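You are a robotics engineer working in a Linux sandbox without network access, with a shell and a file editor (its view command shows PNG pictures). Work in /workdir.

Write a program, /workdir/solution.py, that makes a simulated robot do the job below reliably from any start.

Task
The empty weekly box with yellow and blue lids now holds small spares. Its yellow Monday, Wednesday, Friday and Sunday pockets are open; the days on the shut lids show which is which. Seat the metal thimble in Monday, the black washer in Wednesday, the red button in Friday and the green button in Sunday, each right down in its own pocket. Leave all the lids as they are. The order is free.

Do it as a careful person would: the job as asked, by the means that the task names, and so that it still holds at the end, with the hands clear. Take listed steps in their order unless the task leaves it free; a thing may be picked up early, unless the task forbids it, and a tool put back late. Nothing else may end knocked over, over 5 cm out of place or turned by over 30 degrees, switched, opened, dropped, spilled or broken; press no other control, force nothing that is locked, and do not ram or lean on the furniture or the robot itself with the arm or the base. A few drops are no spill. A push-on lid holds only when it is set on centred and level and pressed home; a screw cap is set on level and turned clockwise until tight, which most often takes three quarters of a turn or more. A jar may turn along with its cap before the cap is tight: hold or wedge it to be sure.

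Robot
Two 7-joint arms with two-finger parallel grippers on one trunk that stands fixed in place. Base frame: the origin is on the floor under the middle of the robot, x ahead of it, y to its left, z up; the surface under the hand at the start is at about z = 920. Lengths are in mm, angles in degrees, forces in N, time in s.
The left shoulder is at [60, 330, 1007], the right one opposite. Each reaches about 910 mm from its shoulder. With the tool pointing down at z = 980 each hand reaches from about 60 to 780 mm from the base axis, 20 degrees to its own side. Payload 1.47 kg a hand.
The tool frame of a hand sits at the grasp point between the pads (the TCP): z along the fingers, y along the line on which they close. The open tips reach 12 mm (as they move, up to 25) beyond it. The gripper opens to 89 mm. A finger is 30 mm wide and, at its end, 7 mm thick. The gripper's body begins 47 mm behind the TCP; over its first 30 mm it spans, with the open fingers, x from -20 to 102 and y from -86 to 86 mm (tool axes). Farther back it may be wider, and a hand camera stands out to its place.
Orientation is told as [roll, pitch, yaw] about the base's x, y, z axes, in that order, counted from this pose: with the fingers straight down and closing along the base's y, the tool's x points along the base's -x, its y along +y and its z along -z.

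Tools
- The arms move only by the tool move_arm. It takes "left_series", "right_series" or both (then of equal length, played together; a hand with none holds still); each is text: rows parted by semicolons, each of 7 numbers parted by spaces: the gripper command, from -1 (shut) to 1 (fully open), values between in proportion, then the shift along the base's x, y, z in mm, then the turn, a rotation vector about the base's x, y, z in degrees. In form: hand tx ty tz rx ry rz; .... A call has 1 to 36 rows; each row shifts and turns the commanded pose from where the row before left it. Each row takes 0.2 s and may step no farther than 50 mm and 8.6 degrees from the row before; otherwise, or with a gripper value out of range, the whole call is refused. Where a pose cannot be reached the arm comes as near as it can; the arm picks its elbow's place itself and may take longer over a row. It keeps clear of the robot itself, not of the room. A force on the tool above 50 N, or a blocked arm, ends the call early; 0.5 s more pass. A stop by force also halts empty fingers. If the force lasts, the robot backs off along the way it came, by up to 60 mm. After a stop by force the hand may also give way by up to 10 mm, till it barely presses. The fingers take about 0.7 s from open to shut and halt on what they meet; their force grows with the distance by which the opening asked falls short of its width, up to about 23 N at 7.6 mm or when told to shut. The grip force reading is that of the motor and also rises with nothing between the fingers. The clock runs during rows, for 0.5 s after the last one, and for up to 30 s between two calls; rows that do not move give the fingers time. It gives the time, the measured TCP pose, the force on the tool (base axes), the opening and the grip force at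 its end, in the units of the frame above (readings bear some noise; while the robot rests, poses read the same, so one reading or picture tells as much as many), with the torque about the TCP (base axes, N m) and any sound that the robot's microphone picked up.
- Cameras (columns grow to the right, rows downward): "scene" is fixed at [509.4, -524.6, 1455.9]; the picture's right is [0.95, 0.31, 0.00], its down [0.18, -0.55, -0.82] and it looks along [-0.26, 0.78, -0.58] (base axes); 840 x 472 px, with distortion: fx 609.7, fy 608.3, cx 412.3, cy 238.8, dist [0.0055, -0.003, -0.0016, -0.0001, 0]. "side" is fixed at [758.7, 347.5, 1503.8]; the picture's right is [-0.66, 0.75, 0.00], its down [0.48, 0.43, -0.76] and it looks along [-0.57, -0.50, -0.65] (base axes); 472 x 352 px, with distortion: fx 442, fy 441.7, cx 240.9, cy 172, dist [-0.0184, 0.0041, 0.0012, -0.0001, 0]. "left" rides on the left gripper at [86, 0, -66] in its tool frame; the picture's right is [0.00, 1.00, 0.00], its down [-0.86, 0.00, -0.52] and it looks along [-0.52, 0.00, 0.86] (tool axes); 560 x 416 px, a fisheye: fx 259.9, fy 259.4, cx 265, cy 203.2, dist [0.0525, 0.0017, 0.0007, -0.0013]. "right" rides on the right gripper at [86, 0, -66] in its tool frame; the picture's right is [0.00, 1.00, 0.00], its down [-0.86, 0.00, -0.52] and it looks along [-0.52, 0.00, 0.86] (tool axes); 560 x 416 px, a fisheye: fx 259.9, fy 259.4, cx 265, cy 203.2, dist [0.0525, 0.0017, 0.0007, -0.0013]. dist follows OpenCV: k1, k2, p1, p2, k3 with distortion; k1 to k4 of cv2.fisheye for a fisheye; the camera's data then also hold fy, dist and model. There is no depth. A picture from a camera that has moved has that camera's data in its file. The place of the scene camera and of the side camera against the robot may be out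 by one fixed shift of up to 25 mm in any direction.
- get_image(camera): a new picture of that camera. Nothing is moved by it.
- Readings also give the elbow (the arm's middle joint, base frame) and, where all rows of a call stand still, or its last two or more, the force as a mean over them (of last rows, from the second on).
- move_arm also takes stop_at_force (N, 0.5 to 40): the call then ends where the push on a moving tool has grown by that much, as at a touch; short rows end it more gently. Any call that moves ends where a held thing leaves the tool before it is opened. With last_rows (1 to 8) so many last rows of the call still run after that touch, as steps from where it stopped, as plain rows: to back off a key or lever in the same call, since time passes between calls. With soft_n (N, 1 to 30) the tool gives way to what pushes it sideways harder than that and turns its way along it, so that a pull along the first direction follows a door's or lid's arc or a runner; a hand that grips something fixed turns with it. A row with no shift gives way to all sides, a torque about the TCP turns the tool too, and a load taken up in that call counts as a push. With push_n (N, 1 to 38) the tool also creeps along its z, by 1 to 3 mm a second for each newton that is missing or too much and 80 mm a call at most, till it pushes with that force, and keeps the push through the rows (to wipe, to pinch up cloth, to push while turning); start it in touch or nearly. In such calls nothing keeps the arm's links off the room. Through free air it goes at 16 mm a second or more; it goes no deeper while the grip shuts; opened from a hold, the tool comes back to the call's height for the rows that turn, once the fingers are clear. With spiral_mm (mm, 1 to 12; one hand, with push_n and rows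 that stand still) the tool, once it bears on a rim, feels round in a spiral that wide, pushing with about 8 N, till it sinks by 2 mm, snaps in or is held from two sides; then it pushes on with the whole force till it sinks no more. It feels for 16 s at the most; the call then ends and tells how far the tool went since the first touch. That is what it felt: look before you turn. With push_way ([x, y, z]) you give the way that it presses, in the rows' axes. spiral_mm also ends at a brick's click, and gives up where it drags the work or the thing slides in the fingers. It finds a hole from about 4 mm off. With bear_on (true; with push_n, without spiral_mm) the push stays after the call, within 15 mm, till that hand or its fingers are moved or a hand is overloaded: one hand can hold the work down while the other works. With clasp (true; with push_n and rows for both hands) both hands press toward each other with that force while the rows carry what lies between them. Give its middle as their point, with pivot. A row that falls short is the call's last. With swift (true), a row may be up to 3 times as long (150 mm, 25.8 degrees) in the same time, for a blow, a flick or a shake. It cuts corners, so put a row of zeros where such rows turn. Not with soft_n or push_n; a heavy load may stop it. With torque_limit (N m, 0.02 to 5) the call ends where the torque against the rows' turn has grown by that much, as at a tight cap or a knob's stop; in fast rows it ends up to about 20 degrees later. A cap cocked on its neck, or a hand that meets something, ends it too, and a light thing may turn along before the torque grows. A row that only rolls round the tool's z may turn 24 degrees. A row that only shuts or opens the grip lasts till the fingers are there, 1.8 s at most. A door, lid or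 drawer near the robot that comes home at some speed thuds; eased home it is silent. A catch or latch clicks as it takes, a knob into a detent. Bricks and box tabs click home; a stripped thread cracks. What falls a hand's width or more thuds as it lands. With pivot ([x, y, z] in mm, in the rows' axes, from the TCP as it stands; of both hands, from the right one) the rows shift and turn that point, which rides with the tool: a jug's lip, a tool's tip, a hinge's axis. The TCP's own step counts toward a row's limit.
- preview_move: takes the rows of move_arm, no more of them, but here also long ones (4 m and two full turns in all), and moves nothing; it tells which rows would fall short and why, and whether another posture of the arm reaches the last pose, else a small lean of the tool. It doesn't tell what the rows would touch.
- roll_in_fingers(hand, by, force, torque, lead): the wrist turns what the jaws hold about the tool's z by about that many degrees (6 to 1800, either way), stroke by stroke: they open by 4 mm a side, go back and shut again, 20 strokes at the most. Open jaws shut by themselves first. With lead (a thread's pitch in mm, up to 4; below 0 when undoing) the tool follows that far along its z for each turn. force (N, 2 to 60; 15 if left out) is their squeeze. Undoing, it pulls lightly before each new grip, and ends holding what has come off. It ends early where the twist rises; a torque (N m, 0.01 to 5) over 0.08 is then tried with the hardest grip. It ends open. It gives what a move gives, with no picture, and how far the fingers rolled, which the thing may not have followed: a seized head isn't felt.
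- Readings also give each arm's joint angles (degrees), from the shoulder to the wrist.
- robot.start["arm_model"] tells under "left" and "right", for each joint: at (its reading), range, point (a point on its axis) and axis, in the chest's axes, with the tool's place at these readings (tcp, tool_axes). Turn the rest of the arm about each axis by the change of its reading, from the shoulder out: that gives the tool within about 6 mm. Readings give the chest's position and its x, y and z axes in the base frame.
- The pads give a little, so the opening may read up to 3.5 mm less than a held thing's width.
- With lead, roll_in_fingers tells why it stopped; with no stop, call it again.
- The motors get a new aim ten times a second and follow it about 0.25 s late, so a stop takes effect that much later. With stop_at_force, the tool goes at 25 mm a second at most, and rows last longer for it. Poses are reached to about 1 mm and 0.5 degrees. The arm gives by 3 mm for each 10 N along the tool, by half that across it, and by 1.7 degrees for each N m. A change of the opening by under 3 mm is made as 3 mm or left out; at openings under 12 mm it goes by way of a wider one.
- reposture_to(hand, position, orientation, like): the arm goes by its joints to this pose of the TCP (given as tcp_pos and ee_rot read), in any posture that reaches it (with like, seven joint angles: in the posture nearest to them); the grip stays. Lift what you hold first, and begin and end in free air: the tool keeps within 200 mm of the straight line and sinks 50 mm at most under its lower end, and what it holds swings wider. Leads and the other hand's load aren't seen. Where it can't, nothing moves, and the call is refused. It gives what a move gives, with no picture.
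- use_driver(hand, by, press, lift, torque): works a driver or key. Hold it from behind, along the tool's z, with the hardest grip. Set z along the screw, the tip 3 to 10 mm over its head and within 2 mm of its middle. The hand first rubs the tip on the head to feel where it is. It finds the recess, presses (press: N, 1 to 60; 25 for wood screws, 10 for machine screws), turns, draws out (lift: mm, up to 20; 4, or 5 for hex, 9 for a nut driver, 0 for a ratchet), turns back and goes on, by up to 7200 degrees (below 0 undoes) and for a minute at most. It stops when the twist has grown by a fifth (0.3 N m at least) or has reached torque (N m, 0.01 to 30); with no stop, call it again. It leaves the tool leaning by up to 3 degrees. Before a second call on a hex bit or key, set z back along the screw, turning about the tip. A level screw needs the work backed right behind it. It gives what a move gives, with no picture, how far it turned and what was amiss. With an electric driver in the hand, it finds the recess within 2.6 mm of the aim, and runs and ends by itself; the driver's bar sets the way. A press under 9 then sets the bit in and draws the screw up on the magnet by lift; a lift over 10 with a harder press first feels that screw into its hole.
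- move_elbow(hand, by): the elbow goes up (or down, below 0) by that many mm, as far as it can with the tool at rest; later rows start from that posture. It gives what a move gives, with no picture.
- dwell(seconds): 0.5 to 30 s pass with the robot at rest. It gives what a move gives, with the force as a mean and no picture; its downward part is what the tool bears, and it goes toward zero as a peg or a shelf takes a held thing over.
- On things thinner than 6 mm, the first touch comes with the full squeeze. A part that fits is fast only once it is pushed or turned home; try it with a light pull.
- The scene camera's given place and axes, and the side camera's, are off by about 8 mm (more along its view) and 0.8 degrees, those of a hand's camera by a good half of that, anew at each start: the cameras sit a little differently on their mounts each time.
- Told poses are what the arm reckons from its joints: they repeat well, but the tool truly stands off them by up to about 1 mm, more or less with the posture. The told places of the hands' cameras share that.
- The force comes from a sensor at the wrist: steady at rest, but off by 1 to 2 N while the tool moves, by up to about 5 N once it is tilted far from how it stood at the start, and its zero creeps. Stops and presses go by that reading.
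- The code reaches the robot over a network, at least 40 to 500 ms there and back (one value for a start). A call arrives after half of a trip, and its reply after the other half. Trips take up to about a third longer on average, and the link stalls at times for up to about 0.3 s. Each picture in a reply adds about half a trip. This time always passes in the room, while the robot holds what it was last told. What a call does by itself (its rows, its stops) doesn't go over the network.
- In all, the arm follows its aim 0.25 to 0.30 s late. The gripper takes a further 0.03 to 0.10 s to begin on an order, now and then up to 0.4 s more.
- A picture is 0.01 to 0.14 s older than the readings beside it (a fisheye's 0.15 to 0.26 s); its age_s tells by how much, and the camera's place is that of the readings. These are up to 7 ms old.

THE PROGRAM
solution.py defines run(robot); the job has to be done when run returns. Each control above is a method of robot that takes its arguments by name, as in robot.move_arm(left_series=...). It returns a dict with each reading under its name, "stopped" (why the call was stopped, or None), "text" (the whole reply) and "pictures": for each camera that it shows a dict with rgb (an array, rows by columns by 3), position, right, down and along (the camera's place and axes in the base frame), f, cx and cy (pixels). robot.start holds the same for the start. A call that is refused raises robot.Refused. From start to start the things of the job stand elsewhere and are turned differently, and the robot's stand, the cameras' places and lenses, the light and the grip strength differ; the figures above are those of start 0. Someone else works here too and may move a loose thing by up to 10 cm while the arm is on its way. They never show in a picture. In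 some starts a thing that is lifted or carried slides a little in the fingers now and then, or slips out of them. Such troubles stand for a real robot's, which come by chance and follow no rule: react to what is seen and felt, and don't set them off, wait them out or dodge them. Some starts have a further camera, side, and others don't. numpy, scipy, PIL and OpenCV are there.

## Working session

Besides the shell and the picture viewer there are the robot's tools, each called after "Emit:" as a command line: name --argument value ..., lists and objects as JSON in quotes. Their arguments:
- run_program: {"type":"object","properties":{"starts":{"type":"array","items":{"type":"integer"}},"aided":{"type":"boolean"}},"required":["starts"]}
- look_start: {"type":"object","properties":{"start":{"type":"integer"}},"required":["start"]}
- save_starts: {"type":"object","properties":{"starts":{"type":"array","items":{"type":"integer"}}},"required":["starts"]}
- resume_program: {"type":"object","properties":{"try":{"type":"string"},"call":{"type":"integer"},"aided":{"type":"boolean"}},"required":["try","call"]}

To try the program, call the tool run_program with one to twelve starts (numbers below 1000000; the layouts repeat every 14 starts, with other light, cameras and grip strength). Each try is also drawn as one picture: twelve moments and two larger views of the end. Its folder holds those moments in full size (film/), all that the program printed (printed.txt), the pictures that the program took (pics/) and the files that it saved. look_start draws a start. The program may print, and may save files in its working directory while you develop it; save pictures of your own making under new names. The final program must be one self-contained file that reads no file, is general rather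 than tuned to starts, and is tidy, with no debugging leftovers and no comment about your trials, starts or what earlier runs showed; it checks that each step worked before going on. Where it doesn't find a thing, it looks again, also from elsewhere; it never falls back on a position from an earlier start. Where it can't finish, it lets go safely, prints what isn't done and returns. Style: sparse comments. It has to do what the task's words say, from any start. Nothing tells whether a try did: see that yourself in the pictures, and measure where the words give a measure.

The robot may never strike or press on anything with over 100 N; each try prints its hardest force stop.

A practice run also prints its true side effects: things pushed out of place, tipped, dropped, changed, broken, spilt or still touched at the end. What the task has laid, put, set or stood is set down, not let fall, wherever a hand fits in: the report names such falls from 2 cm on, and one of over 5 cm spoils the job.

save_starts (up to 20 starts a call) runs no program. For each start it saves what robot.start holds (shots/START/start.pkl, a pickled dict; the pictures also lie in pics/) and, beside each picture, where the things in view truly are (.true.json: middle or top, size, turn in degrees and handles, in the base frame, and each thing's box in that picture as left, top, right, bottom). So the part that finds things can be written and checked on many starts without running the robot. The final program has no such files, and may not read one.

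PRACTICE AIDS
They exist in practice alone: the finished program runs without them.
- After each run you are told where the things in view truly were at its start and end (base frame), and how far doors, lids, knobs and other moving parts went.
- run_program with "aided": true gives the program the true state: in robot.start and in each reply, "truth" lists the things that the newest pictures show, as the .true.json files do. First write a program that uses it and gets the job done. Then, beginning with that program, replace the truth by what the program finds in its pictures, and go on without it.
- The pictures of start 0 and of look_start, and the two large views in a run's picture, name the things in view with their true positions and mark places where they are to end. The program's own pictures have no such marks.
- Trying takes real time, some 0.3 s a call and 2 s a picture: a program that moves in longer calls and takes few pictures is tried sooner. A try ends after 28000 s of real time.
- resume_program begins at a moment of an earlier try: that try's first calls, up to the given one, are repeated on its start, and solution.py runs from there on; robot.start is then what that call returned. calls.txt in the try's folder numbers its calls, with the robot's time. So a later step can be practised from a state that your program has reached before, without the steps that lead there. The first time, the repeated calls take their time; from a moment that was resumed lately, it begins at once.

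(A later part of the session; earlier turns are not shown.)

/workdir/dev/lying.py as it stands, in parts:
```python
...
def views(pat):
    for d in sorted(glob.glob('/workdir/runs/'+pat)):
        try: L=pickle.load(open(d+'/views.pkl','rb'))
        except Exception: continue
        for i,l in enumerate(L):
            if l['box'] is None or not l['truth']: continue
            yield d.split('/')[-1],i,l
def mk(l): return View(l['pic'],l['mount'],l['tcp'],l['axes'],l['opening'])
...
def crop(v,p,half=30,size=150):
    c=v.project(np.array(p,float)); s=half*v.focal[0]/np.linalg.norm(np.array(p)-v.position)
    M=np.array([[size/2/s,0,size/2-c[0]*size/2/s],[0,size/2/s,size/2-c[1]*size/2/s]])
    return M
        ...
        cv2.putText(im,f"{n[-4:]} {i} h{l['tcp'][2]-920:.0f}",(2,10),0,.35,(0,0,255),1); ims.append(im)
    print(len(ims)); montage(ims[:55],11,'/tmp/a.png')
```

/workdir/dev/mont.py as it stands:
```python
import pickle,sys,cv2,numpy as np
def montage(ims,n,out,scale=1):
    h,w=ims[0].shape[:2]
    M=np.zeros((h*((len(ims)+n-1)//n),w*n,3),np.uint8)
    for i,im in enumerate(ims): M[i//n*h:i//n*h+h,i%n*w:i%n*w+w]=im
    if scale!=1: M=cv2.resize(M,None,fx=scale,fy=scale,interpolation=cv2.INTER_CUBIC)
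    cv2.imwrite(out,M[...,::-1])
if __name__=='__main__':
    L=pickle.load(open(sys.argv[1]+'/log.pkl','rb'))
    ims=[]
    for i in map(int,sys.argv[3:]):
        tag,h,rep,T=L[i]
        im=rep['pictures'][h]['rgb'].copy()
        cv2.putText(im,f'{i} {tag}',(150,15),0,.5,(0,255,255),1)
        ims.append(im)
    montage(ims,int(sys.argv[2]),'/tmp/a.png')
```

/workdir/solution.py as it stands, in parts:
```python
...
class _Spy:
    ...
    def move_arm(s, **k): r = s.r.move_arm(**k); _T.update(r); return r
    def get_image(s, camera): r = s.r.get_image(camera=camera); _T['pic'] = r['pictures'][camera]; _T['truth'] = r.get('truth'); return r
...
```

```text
truly, at the end (base frame, mm): thimble middle [468.0, 100.0, 932.0], turned -13.0 degrees; monday morning cell top [469.0, 96.0, 922.0], turned -90.0 degrees; tap washer middle [468.0, 31.0, 924.0], turned -171.0 degrees; wednesday morning cell top [469.0, 32.0, 922.0], turned -90.0 degrees; red coat button middle [469.0, -34.0, 924.0], turned 40.0 degrees; friday morning cell top [469.0, -32.0, 922.0], turned -90.0 degrees; green coat button middle [470.0, -94.0, 924.0], turned -117.0 degrees; sunday morning cell top [469.0, -96.0, 922.0], turned -90.0 degrees; bottle cork middle [380.0, -220.0, 937.0], turned -90.0 degrees; kitchen scale tare button middle [374.0, 645.0, 939.0], slid to -0.0 (shut 0.0, open 2.0); chilled lamb cube middle [601.0, 450.0, 937.0], turned 180.0 degrees; brass pestle middle [572.0, -238.0, 936.0], turned 179.0 degrees; sour cherry middle [612.0, -451.0, 934.0], turned 139.0 degrees; sunday morning lid middle [485.0, -96.0, 960.0], turned to 85.0 degrees (shut 0.0, open 85.0); monday morning lid middle [485.0, 96.0, 960.0], turned to 85.0 degrees (shut 0.0, open 85.0); walnut middle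 [612.0, 281.0, 939.0], turned -144.0 degrees
truly, parts that move: monday morning lid turns from 0 (shut) to 85 (open) degrees: 85 at the start, 85 to 85 on the way, 85 at the end; sunday morning lid turns from 0 (shut) to 85 (open) degrees: 85 at the start, 85 to 85 on the way, 85 at the end; wednesday morning lid turns from 0 (shut) to 85 (open) degrees: 85 at the start, 85 to 85 on the way, 85 at the end; tuesday morning lid turns from 0 (shut) to 85 (open) degrees: -0 at the start, -0 to -0 on the way, -0 at the end; friday morning lid turns from 0 (shut) to 85 (open) degrees: 85 at the start, 85 to 85 on the way, 85 at the end; monday evening lid turns from 0 (shut) to 85 (open) degrees: -0 at the start, -0 to -0 on the way, -0 at the end; saturday morning lid turns from 0 (shut) to 85 (open) degrees: -0 at the start, -0 to -0 on the way, -0 at the end; tuesday evening lid turns from 0 (shut) to 85 (open) degrees: -0 at the start, -0 to -0 on the way, -0 at the end
All four things are seated.

start 7011: the program ran to its end; ended at 206 s after 139 calls; force stops 0; side effects: none; picture: runs/027_start7011/film.png
truly, at the start (base frame, mm): thimble middle [359.0, 105.0, 930.0], turned 103.0 degrees; monday morning cell top [469.0, 96.0, 922.0], turned -90.0 degrees; tap washer middle [419.0, -126.0, 922.0], turned 124.0 degrees; wednesday morning cell top [469.0, 32.0, 922.0], turned -90.0 degrees; red coat button middle [347.0, 39.0, 922.0], turned -165.0 degrees; friday morning cell top [469.0, -32.0, 922.0], turned -90.0 degrees; green coat button middle [464.0, -194.0, 922.0], turned 119.0 degrees; sunday morning cell top [469.0, -96.0, 922.0], turned -90.0 degrees; monday morning lid middle [485.0, 96.0, 960.0], turned to 85.0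 degrees (shut 0.0, open 85.0); tuesday morning lid middle [467.0, 64.0, 939.0], turned to -0.0 degrees (shut 0.0, open 85.0); wednesday morning lid middle [485.0, 32.0, 960.0], turned to 85.0 degrees (shut 0.0, open 85.0); monday evening lid middle [514.0, 96.0, 939.0], turned to -0.0 degrees (shut 0.0, open 85.0); tuesday evening lid middle [514.0, 64.0, 939.0], turned to -0.0 degrees (shut 0.0, open 85.0); thursday morning lid middle [467.0, 0.0, 939.0], turned to -0.0 degrees (shut 0.0, open 85.0); wednesday evening lid middle [514.0, 32.0, 939.0], turned to -0.0 degrees (shut 0.0, open 85.0); friday morning lid middle [485.0, -32.0, 960.0], turned to 85.0 degrees (shut 0.0, open 85.0)
truly, at the end (base frame, mm): thimble middle [469.0, 99.0, 932.0], turned 99.0 degrees; monday morning cell top [469.0, 96.0, 922.0], turned -90.0 degrees; tap washer middle [468.0, 31.0, 924.0], turned 110.0 degrees; wednesday morning cell top [469.0, 32.0, 922.0], turned -90.0 degrees; red coat button middle [469.0, -31.0, 924.0], turned -168.0 degrees; friday morning cell top [469.0, -32.0, 922.0], turned -90.0 degrees; green coat button middle [469.0, -97.0, 924.0], turned 117.0 degrees; sunday morning cell top [469.0, -96.0, 922.0], turned -90.0 degrees; bottle cork middle [380.0, -220.0, 937.0], turned -90.0 degrees; chilled lamb cube middle [601.0, 450.0, 937.0], turned 180.0 degrees; brass pestle middle [573.0, -238.0, 936.0], turned 179.0 degrees; sour cherry middle [612.0, -451.0, 934.0], turned 139.0 degrees; sunday morning lid middle [485.0, -96.0, 960.0], turned to 85.0 degrees (shut 0.0, open 85.0); monday morning lid middle [485.0, 96.0, 960.0], turned to 85.0 degrees (shut 0.0, open 85.0); walnut middle [612.0, 282.0, 939.0], turned -144.0 degrees; walnut middle [598.0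, 238.0, 939.0], turned -72.0 degrees
truly, parts that move: monday morning lid turns from 0 (shut) to 85 (open) degrees: 85 at the start, 85 to 85 on the way, 85 at the end; tuesday morning lid turns from 0 (shut) to 85 (open) degrees: -0 at the start, -0 to -0 on the way, -0 at the end; wednesday morning lid turns from 0 (shut) to 85 (open) degrees: 85 at the start, 85 to 85 on the way, 85 at the end; monday evening lid turns from 0 (shut) to 85 (open) degrees: -0 at the start, -0 to -0 on the way, -0 at the end; tuesday evening lid turns from 0 (shut) to 85 (open) degrees: -0 at the start, -0 to -0 on the way, -0 at the end; thursday morning lid turns from 0 (shut) to 85 (open) degrees: -0 at the start, -0 to -0 on the way, -0 at the end; wednesday evening lid turns from 0 (shut) to 85 (open) degrees: -0 at the start, -0 to -0 on the way, -0 at the end; friday morning lid turns from 0 (shut) to 85 (open) degrees: 85 at the start, 85 to 85 on the way, 85 at the end
black washer: it is no longer where it was seen
All four things are seated.

start 7112: the program ran to its end; ended at 163 s after 121 calls; force stops 0; side effects: none; picture: runs/027_start7112/film.png
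truly, at the start (base frame, mm): thimble middle [462.0, 157.0, 930.0], turned 177.0 degrees; monday morning cell top [469.0, 96.0, 922.0], turned -90.0 degrees; tap washer middle [376.0, -70.0, 922.0], turned -59.0 degrees; wednesday morning cell top [469.0, 32.0, 922.0], turned -90.0 degrees; red coat button middle [371.0, 14.0, 922.0], turned -44.0 degrees; friday morning cell top [469.0, -32.0, 922.0], turned -90.0 degrees; green coat button middle [358.0, -125.0, 922.0], turned -71.0 degrees; sunday morning cell top [469.0, -96.0, 922.0], turned -90.0 degrees; sunday morning lid middle [485.0, -96.0, 960.0], turned to 85.0 degrees (shut 0.0, open 85.0); bottle cork middle [380.0, -220.0, 937.0], turned -90.0 degrees; friday morning lid middle [485.0, -32.0, 960.0], turned to 85.0 degrees (shut 0.0, open 85.0); saturday morning lid middle [466.0, -64.0, 939.0], turned to -0.0 degrees (shut 0.0, open 85.0); sunday evening lid middle [513.0, -96.0, 939.0], turned to -0.0 degrees (shut 0.0, open 85.0); saturday evening lid middle [513.0, -64.0, 939.0], turned to -0.0 degrees (shut 0.0, open 85.0); thursday morning lid middle [467.0, 0.0, 939.0], turned to -0.0 degrees (shut 0.0, open 85.0); wednesday morning lid middle [485.0, 32.0, 960.0], turned to 85.0 degrees (shut 0.0, open 85.0)
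truly, at the end (base frame, mm): thimble middle [472.0, 100.0, 932.0], turned 170.0 degrees; monday morning cell top [469.0, 96.0, 922.0], turned -90.0 degrees; tap washer middle [468.0, 33.0, 924.0], turned -62.0 degrees; wednesday morning cell top [469.0, 32.0, 922.0], turned -90.0 degrees; red coat button middle [467.0, -33.0, 924.0], turned -45.0 degrees; friday morning cell top [469.0, -32.0, 922.0], turned -90.0 degrees; green coat button middle [470.0, -94.0, 924.0], turned -69.0 degrees; sunday morning cell top [469.0, -96.0, 922.0], turned -90.0 degrees; bottle cork middle [380.0, -220.0, 937.0], turned -90.0 degrees; kitchen scale tare button middle [374.0, 645.0, 939.0], slid to -0.0 (shut 0.0, open 2.0); chilled lamb cube middle [601.0, 450.0, 937.0], turned 180.0 degrees; brass pestle middle [572.0, -238.0, 936.0], turned 179.0 degrees; sour cherry middle [612.0, -451.0, 934.0], turned 139.0 degrees; sunday morning lid middle [485.0, -96.0, 960.0], turned to 85.0 degrees (shut 0.0, open 85.0); monday morning lid middle [485.0, 96.0, 960.0], turned to 85.0 degrees (shut 0.0, open 85.0); walnut middle [612.0, 281.0, 939.0], turned -144.0 degrees
truly, parts that move: sunday morning lid turns from 0 (shut) to 85 (open) degrees: 85 at the start, 85 to 85 on the way, 85 at the end; friday morning lid turns from 0 (shut) to 85 (open) degrees: 85 at the start, 85 to 85 on the way, 85 at the end; saturday morning lid turns from 0 (shut) to 85 (open) degrees: -0 at the start, -0 to -0 on the way, -0 at the end; sunday evening lid turns from 0 (shut) to 85 (open) degrees: -0 at the start, -0 to -0 on the way, -0 at the end; saturday evening lid turns from 0 (shut) to 85 (open) degrees: -0 at the start, -0 to -0 on the way, -0 at the end; thursday morning lid turns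 from 0 (shut) to 85 (open) degrees: -0 at the start, -0 to -0 on the way, -0 at the end; wednesday morning lid turns from 0 (shut) to 85 (open) degrees: 85 at the start, 85 to 85 on the way, 85 at the end; monday morning lid turns from 0 (shut) to 85 (open) degrees: 85 at the start, 85 to 85 on the way, 85 at the end
All four things are seated.
```

```bash
cd /workdir/runs && n=$(grep -n "in_pocket ('green" 027_start6001/out.txt | head -1 | cut -d: -f1); sed -n "$((n-32)),$((n+6))p" 027_start6001/out.txt | grep -v "find_thing ('[br]" | cut -c1-200; echo; grep -n -B7 SETBACK 027_start6809/out.txt | grep -v "find_thing ('[brg].*None)" | cut -c1-190 | head -44
```

```text
  PIC 30 fetch/approach
    find_thing ('green button', (array([411.2, -66.3, 920.3]), 0.99, None))
    find_thing ('green button', (array([410.7, -67.2, 920.3]), 1.0, None))
    find_thing ('green button', (array([411. , -66.5, 920.3]), 0.99, None))
    way_is_clear True
move take r 134.6 [405.2 -66.4 950. ] err [-0.  -0.2 -0.4] yaw -0.2 F [0.  0.4 0.1] w 37.5 gf 0.1 
lower take r 136.9 [404.8 -66.3 944.7] err [-0.4  0.   8.3] yaw None F [0.  0.4 0.6] w 37.5 gf 0.5 STOP stopped in row 8 (right hand): the force on the tool changed by as muc
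    calibrate (4, (array([ 0.5,  2.6,  3. ,  0.2, -0.3,  0.1]), array([540.5,   0.5, 920.5,  -0. ])))
move take r 138.1 [404.8 -66.1 944.7] err [ 0.   0.2 -0.1] yaw -0.2 F [-0.2  0.4  0. ] w 37.5 gf 0.0 
grip take r 139.6 [405.  -66.1 945.2] err [0.2 0.1 0.4] yaw None F [-0.5  0.   2.6] w 24.4 gf 17.1 
carry fetch r 140.6 [405.3 -66.6 952.3] err [ 0.1 -0.4 -0.5] yaw -0.2 F [0.  0.1 0.4] w 24.4 gf 16.8 
carry fetch r 142.1 [456.  -66.5 952.8] err [ 1.  -0.1 -0. ] yaw -0.2 F [0.1 0.4 0.1] w 24.4 gf 17.1 
carry fetch r 143.3 [454.5 -94.9 952.8] err [-0.4  0.1 -0. ] yaw -0.2 F [0.2 0.2 0.1] w 24.4 gf 17.0 
  PIC 31 seat/put_in
    still_there True
    held_offset [6.2 0.8]
carry put_in r 144.7 [455.2 -95.5 969. ] err [0.3 0.2 0.2] yaw -0.2 F [-0.1  0.5 -0.3] w 24.4 gf 16.8 
carry put_in r 146.2 [511.9 -96.3 968.9] err [ 0.2 -0.4  0.1] yaw -0.2 F [-0.1  0.2 -0.1] w 24.4 gf 17.4 
  PIC 32 seat/put_in
    fit_box [539.6   0.9 920.6   0. ]
move settle r 147.5 [511.5 -96.2 968.8] err [ 0.1 -0.3 -0.1] yaw 0.0 F [-0.2  0.5 -0.1] w 24.4 gf 17.2 
lower put_in r 148.8 [511.5 -96.1 966.8] err [ 0.  -0.1 -0.3] yaw None F [0.1 0.4 0.1] w 24.4 gf 17.2 
grip put_in r 150.0 [511.5 -96.1 966.8] err [ 0.  -0.  -0.2] yaw None F [0.  0.5 0. ] w 30.4 gf 0.0 
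move put_in r 151.5 [ 505.9  -96.3 1021.9] err [-0.6 -0.2  0. ] yaw None F [-0.1  0.4  0.1] w 30.4 gf 0.0 
look_into_pocket <genexpr> r 152.9 [ 554.5  -95.4 1020.6] err [-0.2 -0.3 -0. ] yaw 0.0 F [-0.1  0.2  0.3] w 88.8 gf 0.0 
  PIC 33 is_seated/look
    fit_box [540.    0.6 920.6   0.1]
    find_box [540.    0.6 920.6   0.1]
    in_pocket ('green button', np.False_)
look_into_pocket <genexpr> r 154.4 [ 534.5  -95.7 1021.2] err [-0.6 -0.3  0.6] yaw 0.1 F [-0.1  0.2  0.1] w 88.8 gf 0.1 
  PIC 34 is_seated/look
    fit_box [540.    0.4 920.6   0.1]
    find_box [540.    0.4 920.6   0.1]
    in_pocket ('green button', np.False_)
sightings hover_over r 156.3 [ 480.1  -60.1 1100.8] err [-0.  -0.4  0.2] yaw 0.1 F [ 0.   0.6 -0.4] w 88.8 gf 0.0 

45-    way_is_clear True
46-move take l 24.1 [565.9 130.4 944.2] err [ 0.1 -0.9  1.6] yaw 1.3 F [0.1 0.  0.7] w 38.5 gf 0.1 STOP stopped in row 7 (left hand): the force on the tool changed by as much
47:SETBACK <run_path>.Setback: the left hand was stopped on its way
--
71-move take l 35.6 [565.3 131.4 944.3] err [-0.2  0.1  1.7] yaw 1.3 F [-0.7  0.4  3.9] w 38.5 gf 0.2 
72-lower take l 36.9 [565.2 131.3 944.4] err [-0.2 -0.  15.8] yaw None F [0.3 0.2 0.7] w 38.5 gf 0.2 STOP stopped in row 4 (left hand): the force on the tool changed by as much
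73-    calibrate (4, (array([-0.2,  0.1, -1.8, -0.4, -0.2,  0.5]), array([540.7, -51.4, 920.3,   0.7])))
74-move take l 38.0 [565.4 131.4 952.9] err [0.2 0.1 0.1] yaw 1.3 F [0.1 0.1 0.2] w 38.5 gf 0.1 
75-grip take l 39.6 [565.4 131.4 952.8] err [ 0.1  0.  -0.1] yaw None F [0.1 0.2 0.1] w 16.5 gf 17.6 
76-carry fetch l 40.6 [565.1 131.3 965.6] err [-0.4  0.  -0.5] yaw 1.3 F [ 0.2  0.  -0.1] w 16.5 gf 17.9 
77-carry fetch l 42.6 [456.5 129.1 965.6] err [ 0.4  0.4 -0.5] yaw 1.3 F [0.1 0.2 0.2] w 12.5 gf 0.0 STOP stopped in row 7 (left hand): the held thing left the tool; the comman
78:SETBACK <run_path>.Setback: it slipped out of the fingers
--
112-    way_is_clear True
113-move take l 58.0 [488.5 126.6 950.9] err [-0.1 -0.4 -0. ] yaw 0.7 F [-0.1 -0.1  0.4] w 38.0 gf 0.0 
114-lower take l 60.3 [489.  126.7 944.4] err [ 0.4 -0.1  7.5] yaw None F [0.1 0.  0.8] w 38.0 gf 0.0 STOP stopped in row 8 (left hand): the force on the tool changed by as much
115-    calibrate (4, (array([-0.2,  0.1, -1.8, -0.4, -0.2,  0.5]), array([540.7, -51.4, 920.3,   0.7])))
116-move take l 61.4 [488.9 126.6 947.6] err [-0.1 -0.1  0.3] yaw 0.7 F [0.2 0.  0.3] w 38.0 gf 0.1 
117-grip take l 62.6 [488.9 126.6 947.6] err [-0.1 -0.1  0.1] yaw None F [-0.1  0.2  0.1] w 17.5 gf 18.3 
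118-carry fetch l 64.1 [488.8 127.6 960.2] err [ 0.2  0.6 -0.4] yaw 0.7 F [0.4 0.3 0.4] w 14.5 gf 15.2 
119:SETBACK <run_path>.Setback: it shifted in the fingers
--
141-    find_box [542.5 -52.  920.7   0.7]
142-    find_thing ('thimble', (array([492.1, 125.6, 920.7]), 0.77, None))
143-    grips [[0.7345800768405266, 6.0], [15.734580076840526, 6.0], [-14.265419923159474, 6.0], [30.734580076840526, 6.0]]
144-move approach l 75.4 [ 486.4  125.3 1020.6] err [ 0.3 -0.2 -0.1] yaw 0.7 F [0.2 0.  0. ] w 38.0 gf 0.0 
145-move approach l 78.0 [486.5 125.5 976.2] err [ 0.4 -0.   0.5] yaw 0.7 F [ 0.2 -0.2  0.1] w 38.0 gf 0.1 
146-  PIC 21 fetch/approach
147-    find_thing ('thimble', None)
148:SETBACK <run_path>.Setback: it is no longer where it was seen
--
185-move take l 95.3 [451.5 196.3 947.7] err [0.1 0.  0.3] yaw 1.0 F [0.2 0.  0.2] w 38.0 gf 0.1 
186-grip take l 96.7 [451.5 196.4 947.6] err [0.1 0.1 0. ] yaw None F [0.  0.2 0.4] w 18.0 gf 18.6 
187-carry fetch l 97.7 [450.8 195.6 960.7] err [-0.4 -0.4 -0. ] yaw 1.0 F [-0.1  0.1  0.1] w 18.0 gf 18.4 
188-carry fetch l 100.1 [456.5  44.7 960.5] err [ 0.2  0.4 -0.2] yaw 1.0 F [ 0.  -0.2  0. ] w 18.0 gf 18.7 
189-  PIC 27 seat/put_in
190-    still_there True
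191-carry put_in l 101.3 [456.7  45.2 977.1] err [0.4 0.9 0.4] yaw 1.0 F [0.2 0.1 0.2] w 12.5 gf 0.1 STOP stopped in row 2 (left hand): the held thing left the tool; the comman
192:SETBACK <run_path>.Setback: it slipped out of the fingers
--
387-carry fetch r 222.8 [ 534.6 -206.6  951.8] err [-0.3 -0.2 -0.5] yaw -89.4 F [0.2 0.  0.4] w 24.5 gf 17.1 
388-carry fetch r 224.4 [ 456.1 -207.2  952.5] err [0.7 0.1 0.2] yaw -89.4 F [ 0.1 -0.1  0.2] w 24.5 gf 16.8 
389-carry fetch r 227.6 [ 454.1 -148.2  952.2] err [-0.6  0.1 -0.1] yaw 0.6 F [ 0.1 -0.3  0.2] w 24.5 gf 17.2 
390-  PIC 55 seat/put_in
```

```bash
cd /workdir/runs && for d in 01[457]* 02[367]*; do grep -m1 "calibrate" $d/out.txt | sed 's/.*array(\[\([^]]*\)\]))).*/\1/' | awk -F, '{printf "%.1f ", $3-920}'; done; echo; grep -m2 calibrate 027_start6809/out.txt; grep -n "14[89]\.[0-9] s\|150\.[0-9] s" 027_start6001/calls.txt; cd ../dev; python3 - <<'EOF'
from lying import *
from mont import montage
ims=[]
L=pickle.load(open('/workdir/runs/027_start6001/views.pkl','rb'))
for i,p in ((31,(461,-95,930)),(32,(519,-96,940)),(33,(519,-96,935)),(34,(519,-96,935))):
    l=L[i]; v=mk(l)
    im=cv2.warpAffine(l['pic']['rgb'],crop(v,p,40,300),(300,300),flags=cv2.INTER_CUBIC); cv2.putText(im,f"{i}",(2,14),0,.5,(0,0,255),1); ims.append(im)
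montage(ims,4,'/tmp/a.png')
EOF
```

```text
-0.2 0.8 0.5 0.1 0.6 0.0 -1.3 0.1 0.6 0.1 -1.5 0.1 -0.4 -0.2 -0.9 0.3 1.9 -2.4 0.3 0.4 0.4 0.0 1.5 0.2 -0.4 -2.5 -1.0 -0.2 -1.0 -0.3 0.2 2.4 0.5 1.9 2.3 1.8 1.5 0.0 -0.6 1.5 -0.1 -0.3 -0.6 1.7 0.5 -0.2 0.1 0.0 0.9 4.4 1.1 -7.5 2.0 -0.7 1.2 
    calibrate (4, (array([ 0.2, -4.7,  4.4, -0.4, -0.4,  1.1]), array([540.7, -49.6, 912.5,   1.4])))
    calibrate (4, (array([-0.2,  0.1, -1.8, -0.4, -0.2,  0.5]), array([540.7, -51.4, 920.3,   0.7])))
124:124 148.8 s move_arm
125:125 150.0 s move_arm
```

View /tmp/a.png

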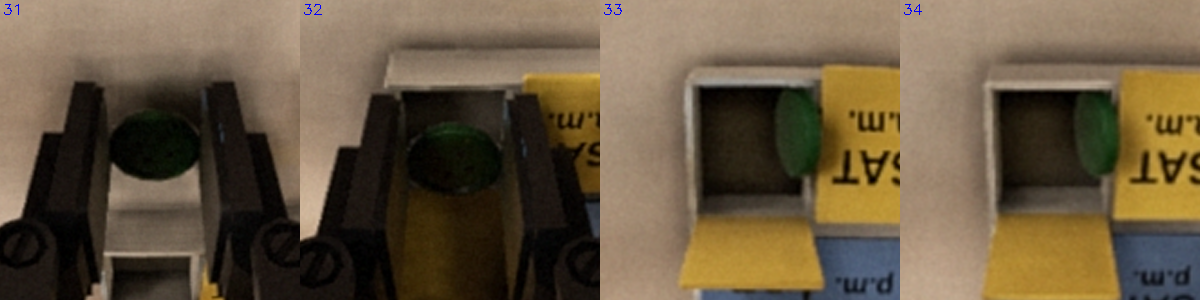

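```bash
cd /workdir && cat > /tmp/rel.py <<'EOF'
import numpy as np
def g(w): return 2 * w / 88.8 - 1
def run(robot):
    if any(SHIFT):
        r = robot.move_arm(right_series=f"{g(22.5):.4f} {SHIFT[0]} {SHIFT[1]} {SHIFT[2]} 0 0 0;{g(22.5):.4f} 0 0 0 0 0 0")
        print(r['right_tcp_pos'], r['right_force'], r['right_width'])
    r = robot.move_arm(right_series=f"{g(OPEN):.4f} 0 0 0 0 0 0;{g(OPEN):.4f} 0 0 0 0 0 0")
    print(r['right_tcp_pos'], r['right_ee_rot'], r['right_width'])
    r = robot.move_arm(right_series=";".join([f"{g(OPEN):.4f} -1.6 0 18 0 0 0"] * 3))
    r = robot.get_image(camera='right')
    print([(t['centre'], t.get('tilt'), t.get('size')) for t in r.get('truth', []) if 'green' in t['name'] or 'sunday morning cell' in t['name']])
EOF
(echo "SHIFT=(0,0,0); OPEN=30.9"; cat /tmp/rel.py) > solution.py
```

```text
(no output)
```

Emit:
resume_program --try "027_start6001" --call 124 --aided true

```text
start 6001: the program crashed; ended at 152 s after 3 calls; force stops 0; side effects: none; picture: runs/028_start6001/film.png
truly, at the start (base frame, mm): thimble middle [362.0, 69.0, 930.0], turned 26.0 degrees; monday morning cell top [519.0, 96.0, 922.0], turned -90.0 degrees; tap washer middle [392.0, -6.0, 922.0], turned 109.0 degrees; wednesday morning cell top [519.0, 32.0, 922.0], turned -90.0 degrees; red coat button middle [453.0, 20.0, 922.0], turned 0.0 degrees; friday morning cell top [519.0, -32.0, 922.0], turned -90.0 degrees; green coat button middle [411.0, -67.0, 922.0], turned 22.0 degrees; sunday morning cell top [519.0, -96.0, 922.0], turned -90.0 degrees; bottle cork middle [430.0, -220.0, 937.0], turned -90.0 degrees; monday morning lid middle [535.0, 96.0, 960.0], turned to 85.0 degrees (shut 0.0, open 85.0); sunday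 morning lid middle [535.0, -96.0, 960.0], turned to 85.0 degrees (shut 0.0, open 85.0); tuesday morning lid middle [517.0, 64.0, 939.0], turned to -0.0 degrees (shut 0.0, open 85.0); wednesday morning lid middle [535.0, 32.0, 960.0], turned to 85.0 degrees (shut 0.0, open 85.0); saturday morning lid middle [517.0, -64.0, 939.0], turned to -0.0 degrees (shut 0.0, open 85.0); friday morning lid middle [535.0, -32.0, 960.0], turned to 85.0 degrees (shut 0.0, open 85.0); monday evening lid middle [564.0, 96.0, 939.0], turned to -0.0 degrees (shut 0.0, open 85.0)
truly, at the end (base frame, mm): thimble middle [514.0, 93.0, 932.0], turned 27.0 degrees; monday morning cell top [519.0, 96.0, 922.0], turned -90.0 degrees; tap washer middle [518.0, 32.0, 924.0], turned 110.0 degrees; wednesday morning cell top [519.0, 32.0, 922.0], turned -90.0 degrees; red coat button middle [518.0, -33.0, 924.0], turned -2.0 degrees; friday morning cell top [519.0, -32.0, 922.0], turned -90.0 degrees; green coat button middle [515.0, -84.0, 934.0], turned -5.0 degrees; sunday morning cell top [519.0, -96.0, 922.0], turned -90.0 degrees; sunday morning lid middle [535.0, -96.0, 960.0], turned to 85.0 degrees (shut 0.0, open 85.0); saturday morning lid middle [516.0, -64.0, 939.0], turned to -0.0 degrees (shut 0.0, open 85.0); friday morning lid middle [535.0, -32.0, 960.0], turned to 85.0 degrees (shut 0.0, open 85.0); sunday evening lid middle [563.0, -96.0, 939.0], turned to -0.0 degrees (shut 0.0, open 85.0); saturday evening lid middle [563.0, -64.0, 939.0], turned to -0.0 degrees (shut 0.0, open 85.0); friday evening lid middle [563.0, -32.0, 939.0], turned to -0.0 degrees (shut 0.0, open 85.0); thursday morning lid middle [516.0, 0.0, 939.0], turned to -0.0 degrees (shut 0.0, open 85.0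); thursday evening lid middle [563.0, 0.0, 939.0], turned to -0.0 degrees (shut 0.0, open 85.0)
truly, parts that move: monday morning lid turns from 0 (shut) to 85 (open) degrees: 85 at the start, 85 to 85 on the way, 85 at the end; sunday morning lid turns from 0 (shut) to 85 (open) degrees: 85 at the start, 85 to 85 on the way, 85 at the end; tuesday morning lid turns from 0 (shut) to 85 (open) degrees: -0 at the start, -0 to -0 on the way, -0 at the end; wednesday morning lid turns from 0 (shut) to 85 (open) degrees: 85 at the start, 85 to 85 on the way, 85 at the end; saturday morning lid turns from 0 (shut) to 85 (open) degrees: -0 at the start, -0 to -0 on the way, -0 at the end; friday morning lid turns from 0 (shut) to 85 (open) degrees: 85 at the start, 85 to 85 on the way, 85 at the end; monday evening lid turns from 0 (shut) to 85 (open) degrees: -0 at the start, -0 to -0 on the way, -0 at the end; thursday morning lid turns from 0 (shut) to 85 (open) degrees: -0 at the start, -0 to -0 on the way, -0 at the end
[511.4, -96.2, 966.9] [-0.3, 0.0, 0.3] 30.4
Traceback (most recent call last):
  File "solution.py", line 12, in run
    print([(t['centre'], t.get('tilt'), t.get('size')) for t in r.get('truth', []) if 'green' in t['name'] or 'sunday morning cell' in t['name']])
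            ~^^^^^^^^^^
KeyError: 'centre'
```

```bash
cd /workdir && cat > /tmp/rel.py <<'EOF'
import numpy as np
def g(w): return 2 * w / 88.8 - 1
def where(robot):
    r = robot.get_image(camera='right')
    print([{k: v for k, v in t.items() if k != 'box'} for t in r.get('truth', []) if 'green' in t['name'] or 'sunday morning cell' in t['name']])
def run(robot):
    where(robot)
    if any(SHIFT):
        r = robot.move_arm(right_series=f"{g(22.5):.4f} {SHIFT[0]} {SHIFT[1]} {SHIFT[2]} 0 0 0;{g(22.5):.4f} 0 0 0 0 0 0")
        print(r['right_tcp_pos'], r['right_force'], r['right_width'])
    r = robot.move_arm(right_series=f"{g(OPEN):.4f} 0 0 0 0 0 0;{g(OPEN):.4f} 0 0 0 0 0 0")
    print(r['right_tcp_pos'], r['right_ee_rot'], r['right_width'])
    where(robot)
EOF
(echo "SHIFT=(0,-1,0); OPEN=30.4"; cat /tmp/rel.py) > solution.py
```

```text
(no output)
```

Emit:
resume_program --try "027_start6001" --call 124 --aided true

```text
start 6001: the program ran to its end; ended at 152 s after 4 calls; force stops 0; side effects: none; picture: runs/029_start6001/film.png
truly, at the start (base frame, mm): thimble middle [362.0, 69.0, 930.0], turned 26.0 degrees; monday morning cell top [519.0, 96.0, 922.0], turned -90.0 degrees; tap washer middle [392.0, -6.0, 922.0], turned 109.0 degrees; wednesday morning cell top [519.0, 32.0, 922.0], turned -90.0 degrees; red coat button middle [453.0, 20.0, 922.0], turned 0.0 degrees; friday morning cell top [519.0, -32.0, 922.0], turned -90.0 degrees; green coat button middle [411.0, -67.0, 922.0], turned 22.0 degrees; sunday morning cell top [519.0, -96.0, 922.0], turned -90.0 degrees; bottle cork middle [430.0, -220.0, 937.0], turned -90.0 degrees; monday morning lid middle [535.0, 96.0, 960.0], turned to 85.0 degrees (shut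 0.0, open 85.0); sunday morning lid middle [535.0, -96.0, 960.0], turned to 85.0 degrees (shut 0.0, open 85.0); tuesday morning lid middle [517.0, 64.0, 939.0], turned to -0.0 degrees (shut 0.0, open 85.0); wednesday morning lid middle [535.0, 32.0, 960.0], turned to 85.0 degrees (shut 0.0, open 85.0); saturday morning lid middle [517.0, -64.0, 939.0], turned to -0.0 degrees (shut 0.0, open 85.0); friday morning lid middle [535.0, -32.0, 960.0], turned to 85.0 degrees (shut 0.0, open 85.0); monday evening lid middle [564.0, 96.0, 939.0], turned to -0.0 degrees (shut 0.0, open 85.0)
truly, at the end (base frame, mm): thimble middle [514.0, 93.0, 932.0], turned 27.0 degrees; monday morning cell top [519.0, 96.0, 922.0], turned -90.0 degrees; tap washer middle [518.0, 32.0, 924.0], turned 110.0 degrees; wednesday morning cell top [519.0, 32.0, 922.0], turned -90.0 degrees; red coat button middle [518.0, -33.0, 924.0], turned -2.0 degrees; friday morning cell top [519.0, -32.0, 922.0], turned -90.0 degrees; green coat button middle [517.0, -93.0, 924.0], turned 25.0 degrees; sunday morning cell top [519.0, -96.0, 922.0], turned -90.0 degrees; sunday morning lid middle [535.0, -96.0, 960.0], turned to 85.0 degrees (shut 0.0, open 85.0); saturday morning lid middle [517.0, -64.0, 939.0], turned to -0.0 degrees (shut 0.0, open 85.0); sunday evening lid middle [564.0, -96.0, 939.0], turned to -0.0 degrees (shut 0.0, open 85.0); saturday evening lid middle [564.0, -64.0, 939.0], turned to -0.0 degrees (shut 0.0, open 85.0); friday morning lid middle [535.0, -32.0, 960.0], turned to 85.0 degrees (shut 0.0, open 85.0); friday evening lid middle [564.0, -32.0, 939.0], turned to -0.0 degrees (shut 0.0, open 85.0); thursday morning lid middle [516.0, 0.0, 939.0], turned to -0.0 degrees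 (shut 0.0, open 85.0); weekly pill box middle [540.0, 0.0, 929.0], turned -90.0 degrees
truly, parts that move: monday morning lid turns from 0 (shut) to 85 (open) degrees: 85 at the start, 85 to 85 on the way, 85 at the end; sunday morning lid turns from 0 (shut) to 85 (open) degrees: 85 at the start, 85 to 85 on the way, 85 at the end; tuesday morning lid turns from 0 (shut) to 85 (open) degrees: -0 at the start, -0 to -0 on the way, -0 at the end; wednesday morning lid turns from 0 (shut) to 85 (open) degrees: 85 at the start, 85 to 85 on the way, 85 at the end; saturday morning lid turns from 0 (shut) to 85 (open) degrees: -0 at the start, -0 to -0 on the way, -0 at the end; friday morning lid turns from 0 (shut) to 85 (open) degrees: 85 at the start, 85 to 85 on the way, 85 at the end; monday evening lid turns from 0 (shut) to 85 (open) degrees: -0 at the start, -0 to -0 on the way, -0 at the end; sunday evening lid turns from 0 (shut) to 85 (open) degrees: -0 at the start, -0 to -0 on the way, -0 at the end
[{'name': 'green coat button', 'centre': [517.0, -96.0, 944.0], 'size': [25.0, 25.0, 4.0], 'yaw': 23.0, 'tilt': 0, 'foot_top_z': [942.0, 946.0]}, {'name': 'sunday morning cell', 'top': [519.0, -96.0, 922.0], 'size': [28.0, 32.0], 'yaw': -90.0}]
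[511.4, -97.1, 966.9] [-0.1, 0.5, 0.1] 24.4
[511.3, -97.0, 966.8] [-0.3, 0.0, 0.3] 30.4
[{'name': 'green coat button', 'centre': [517.0, -93.0, 924.0], 'size': [25.0, 25.0, 4.0], 'yaw': 25.0, 'tilt': 0, 'foot_top_z': [922.0, 926.0]}, {'name': 'sunday morning cell', 'top': [519.0, -96.0, 922.0], 'size': [28.0, 32.0], 'yaw': -90.0}]
```

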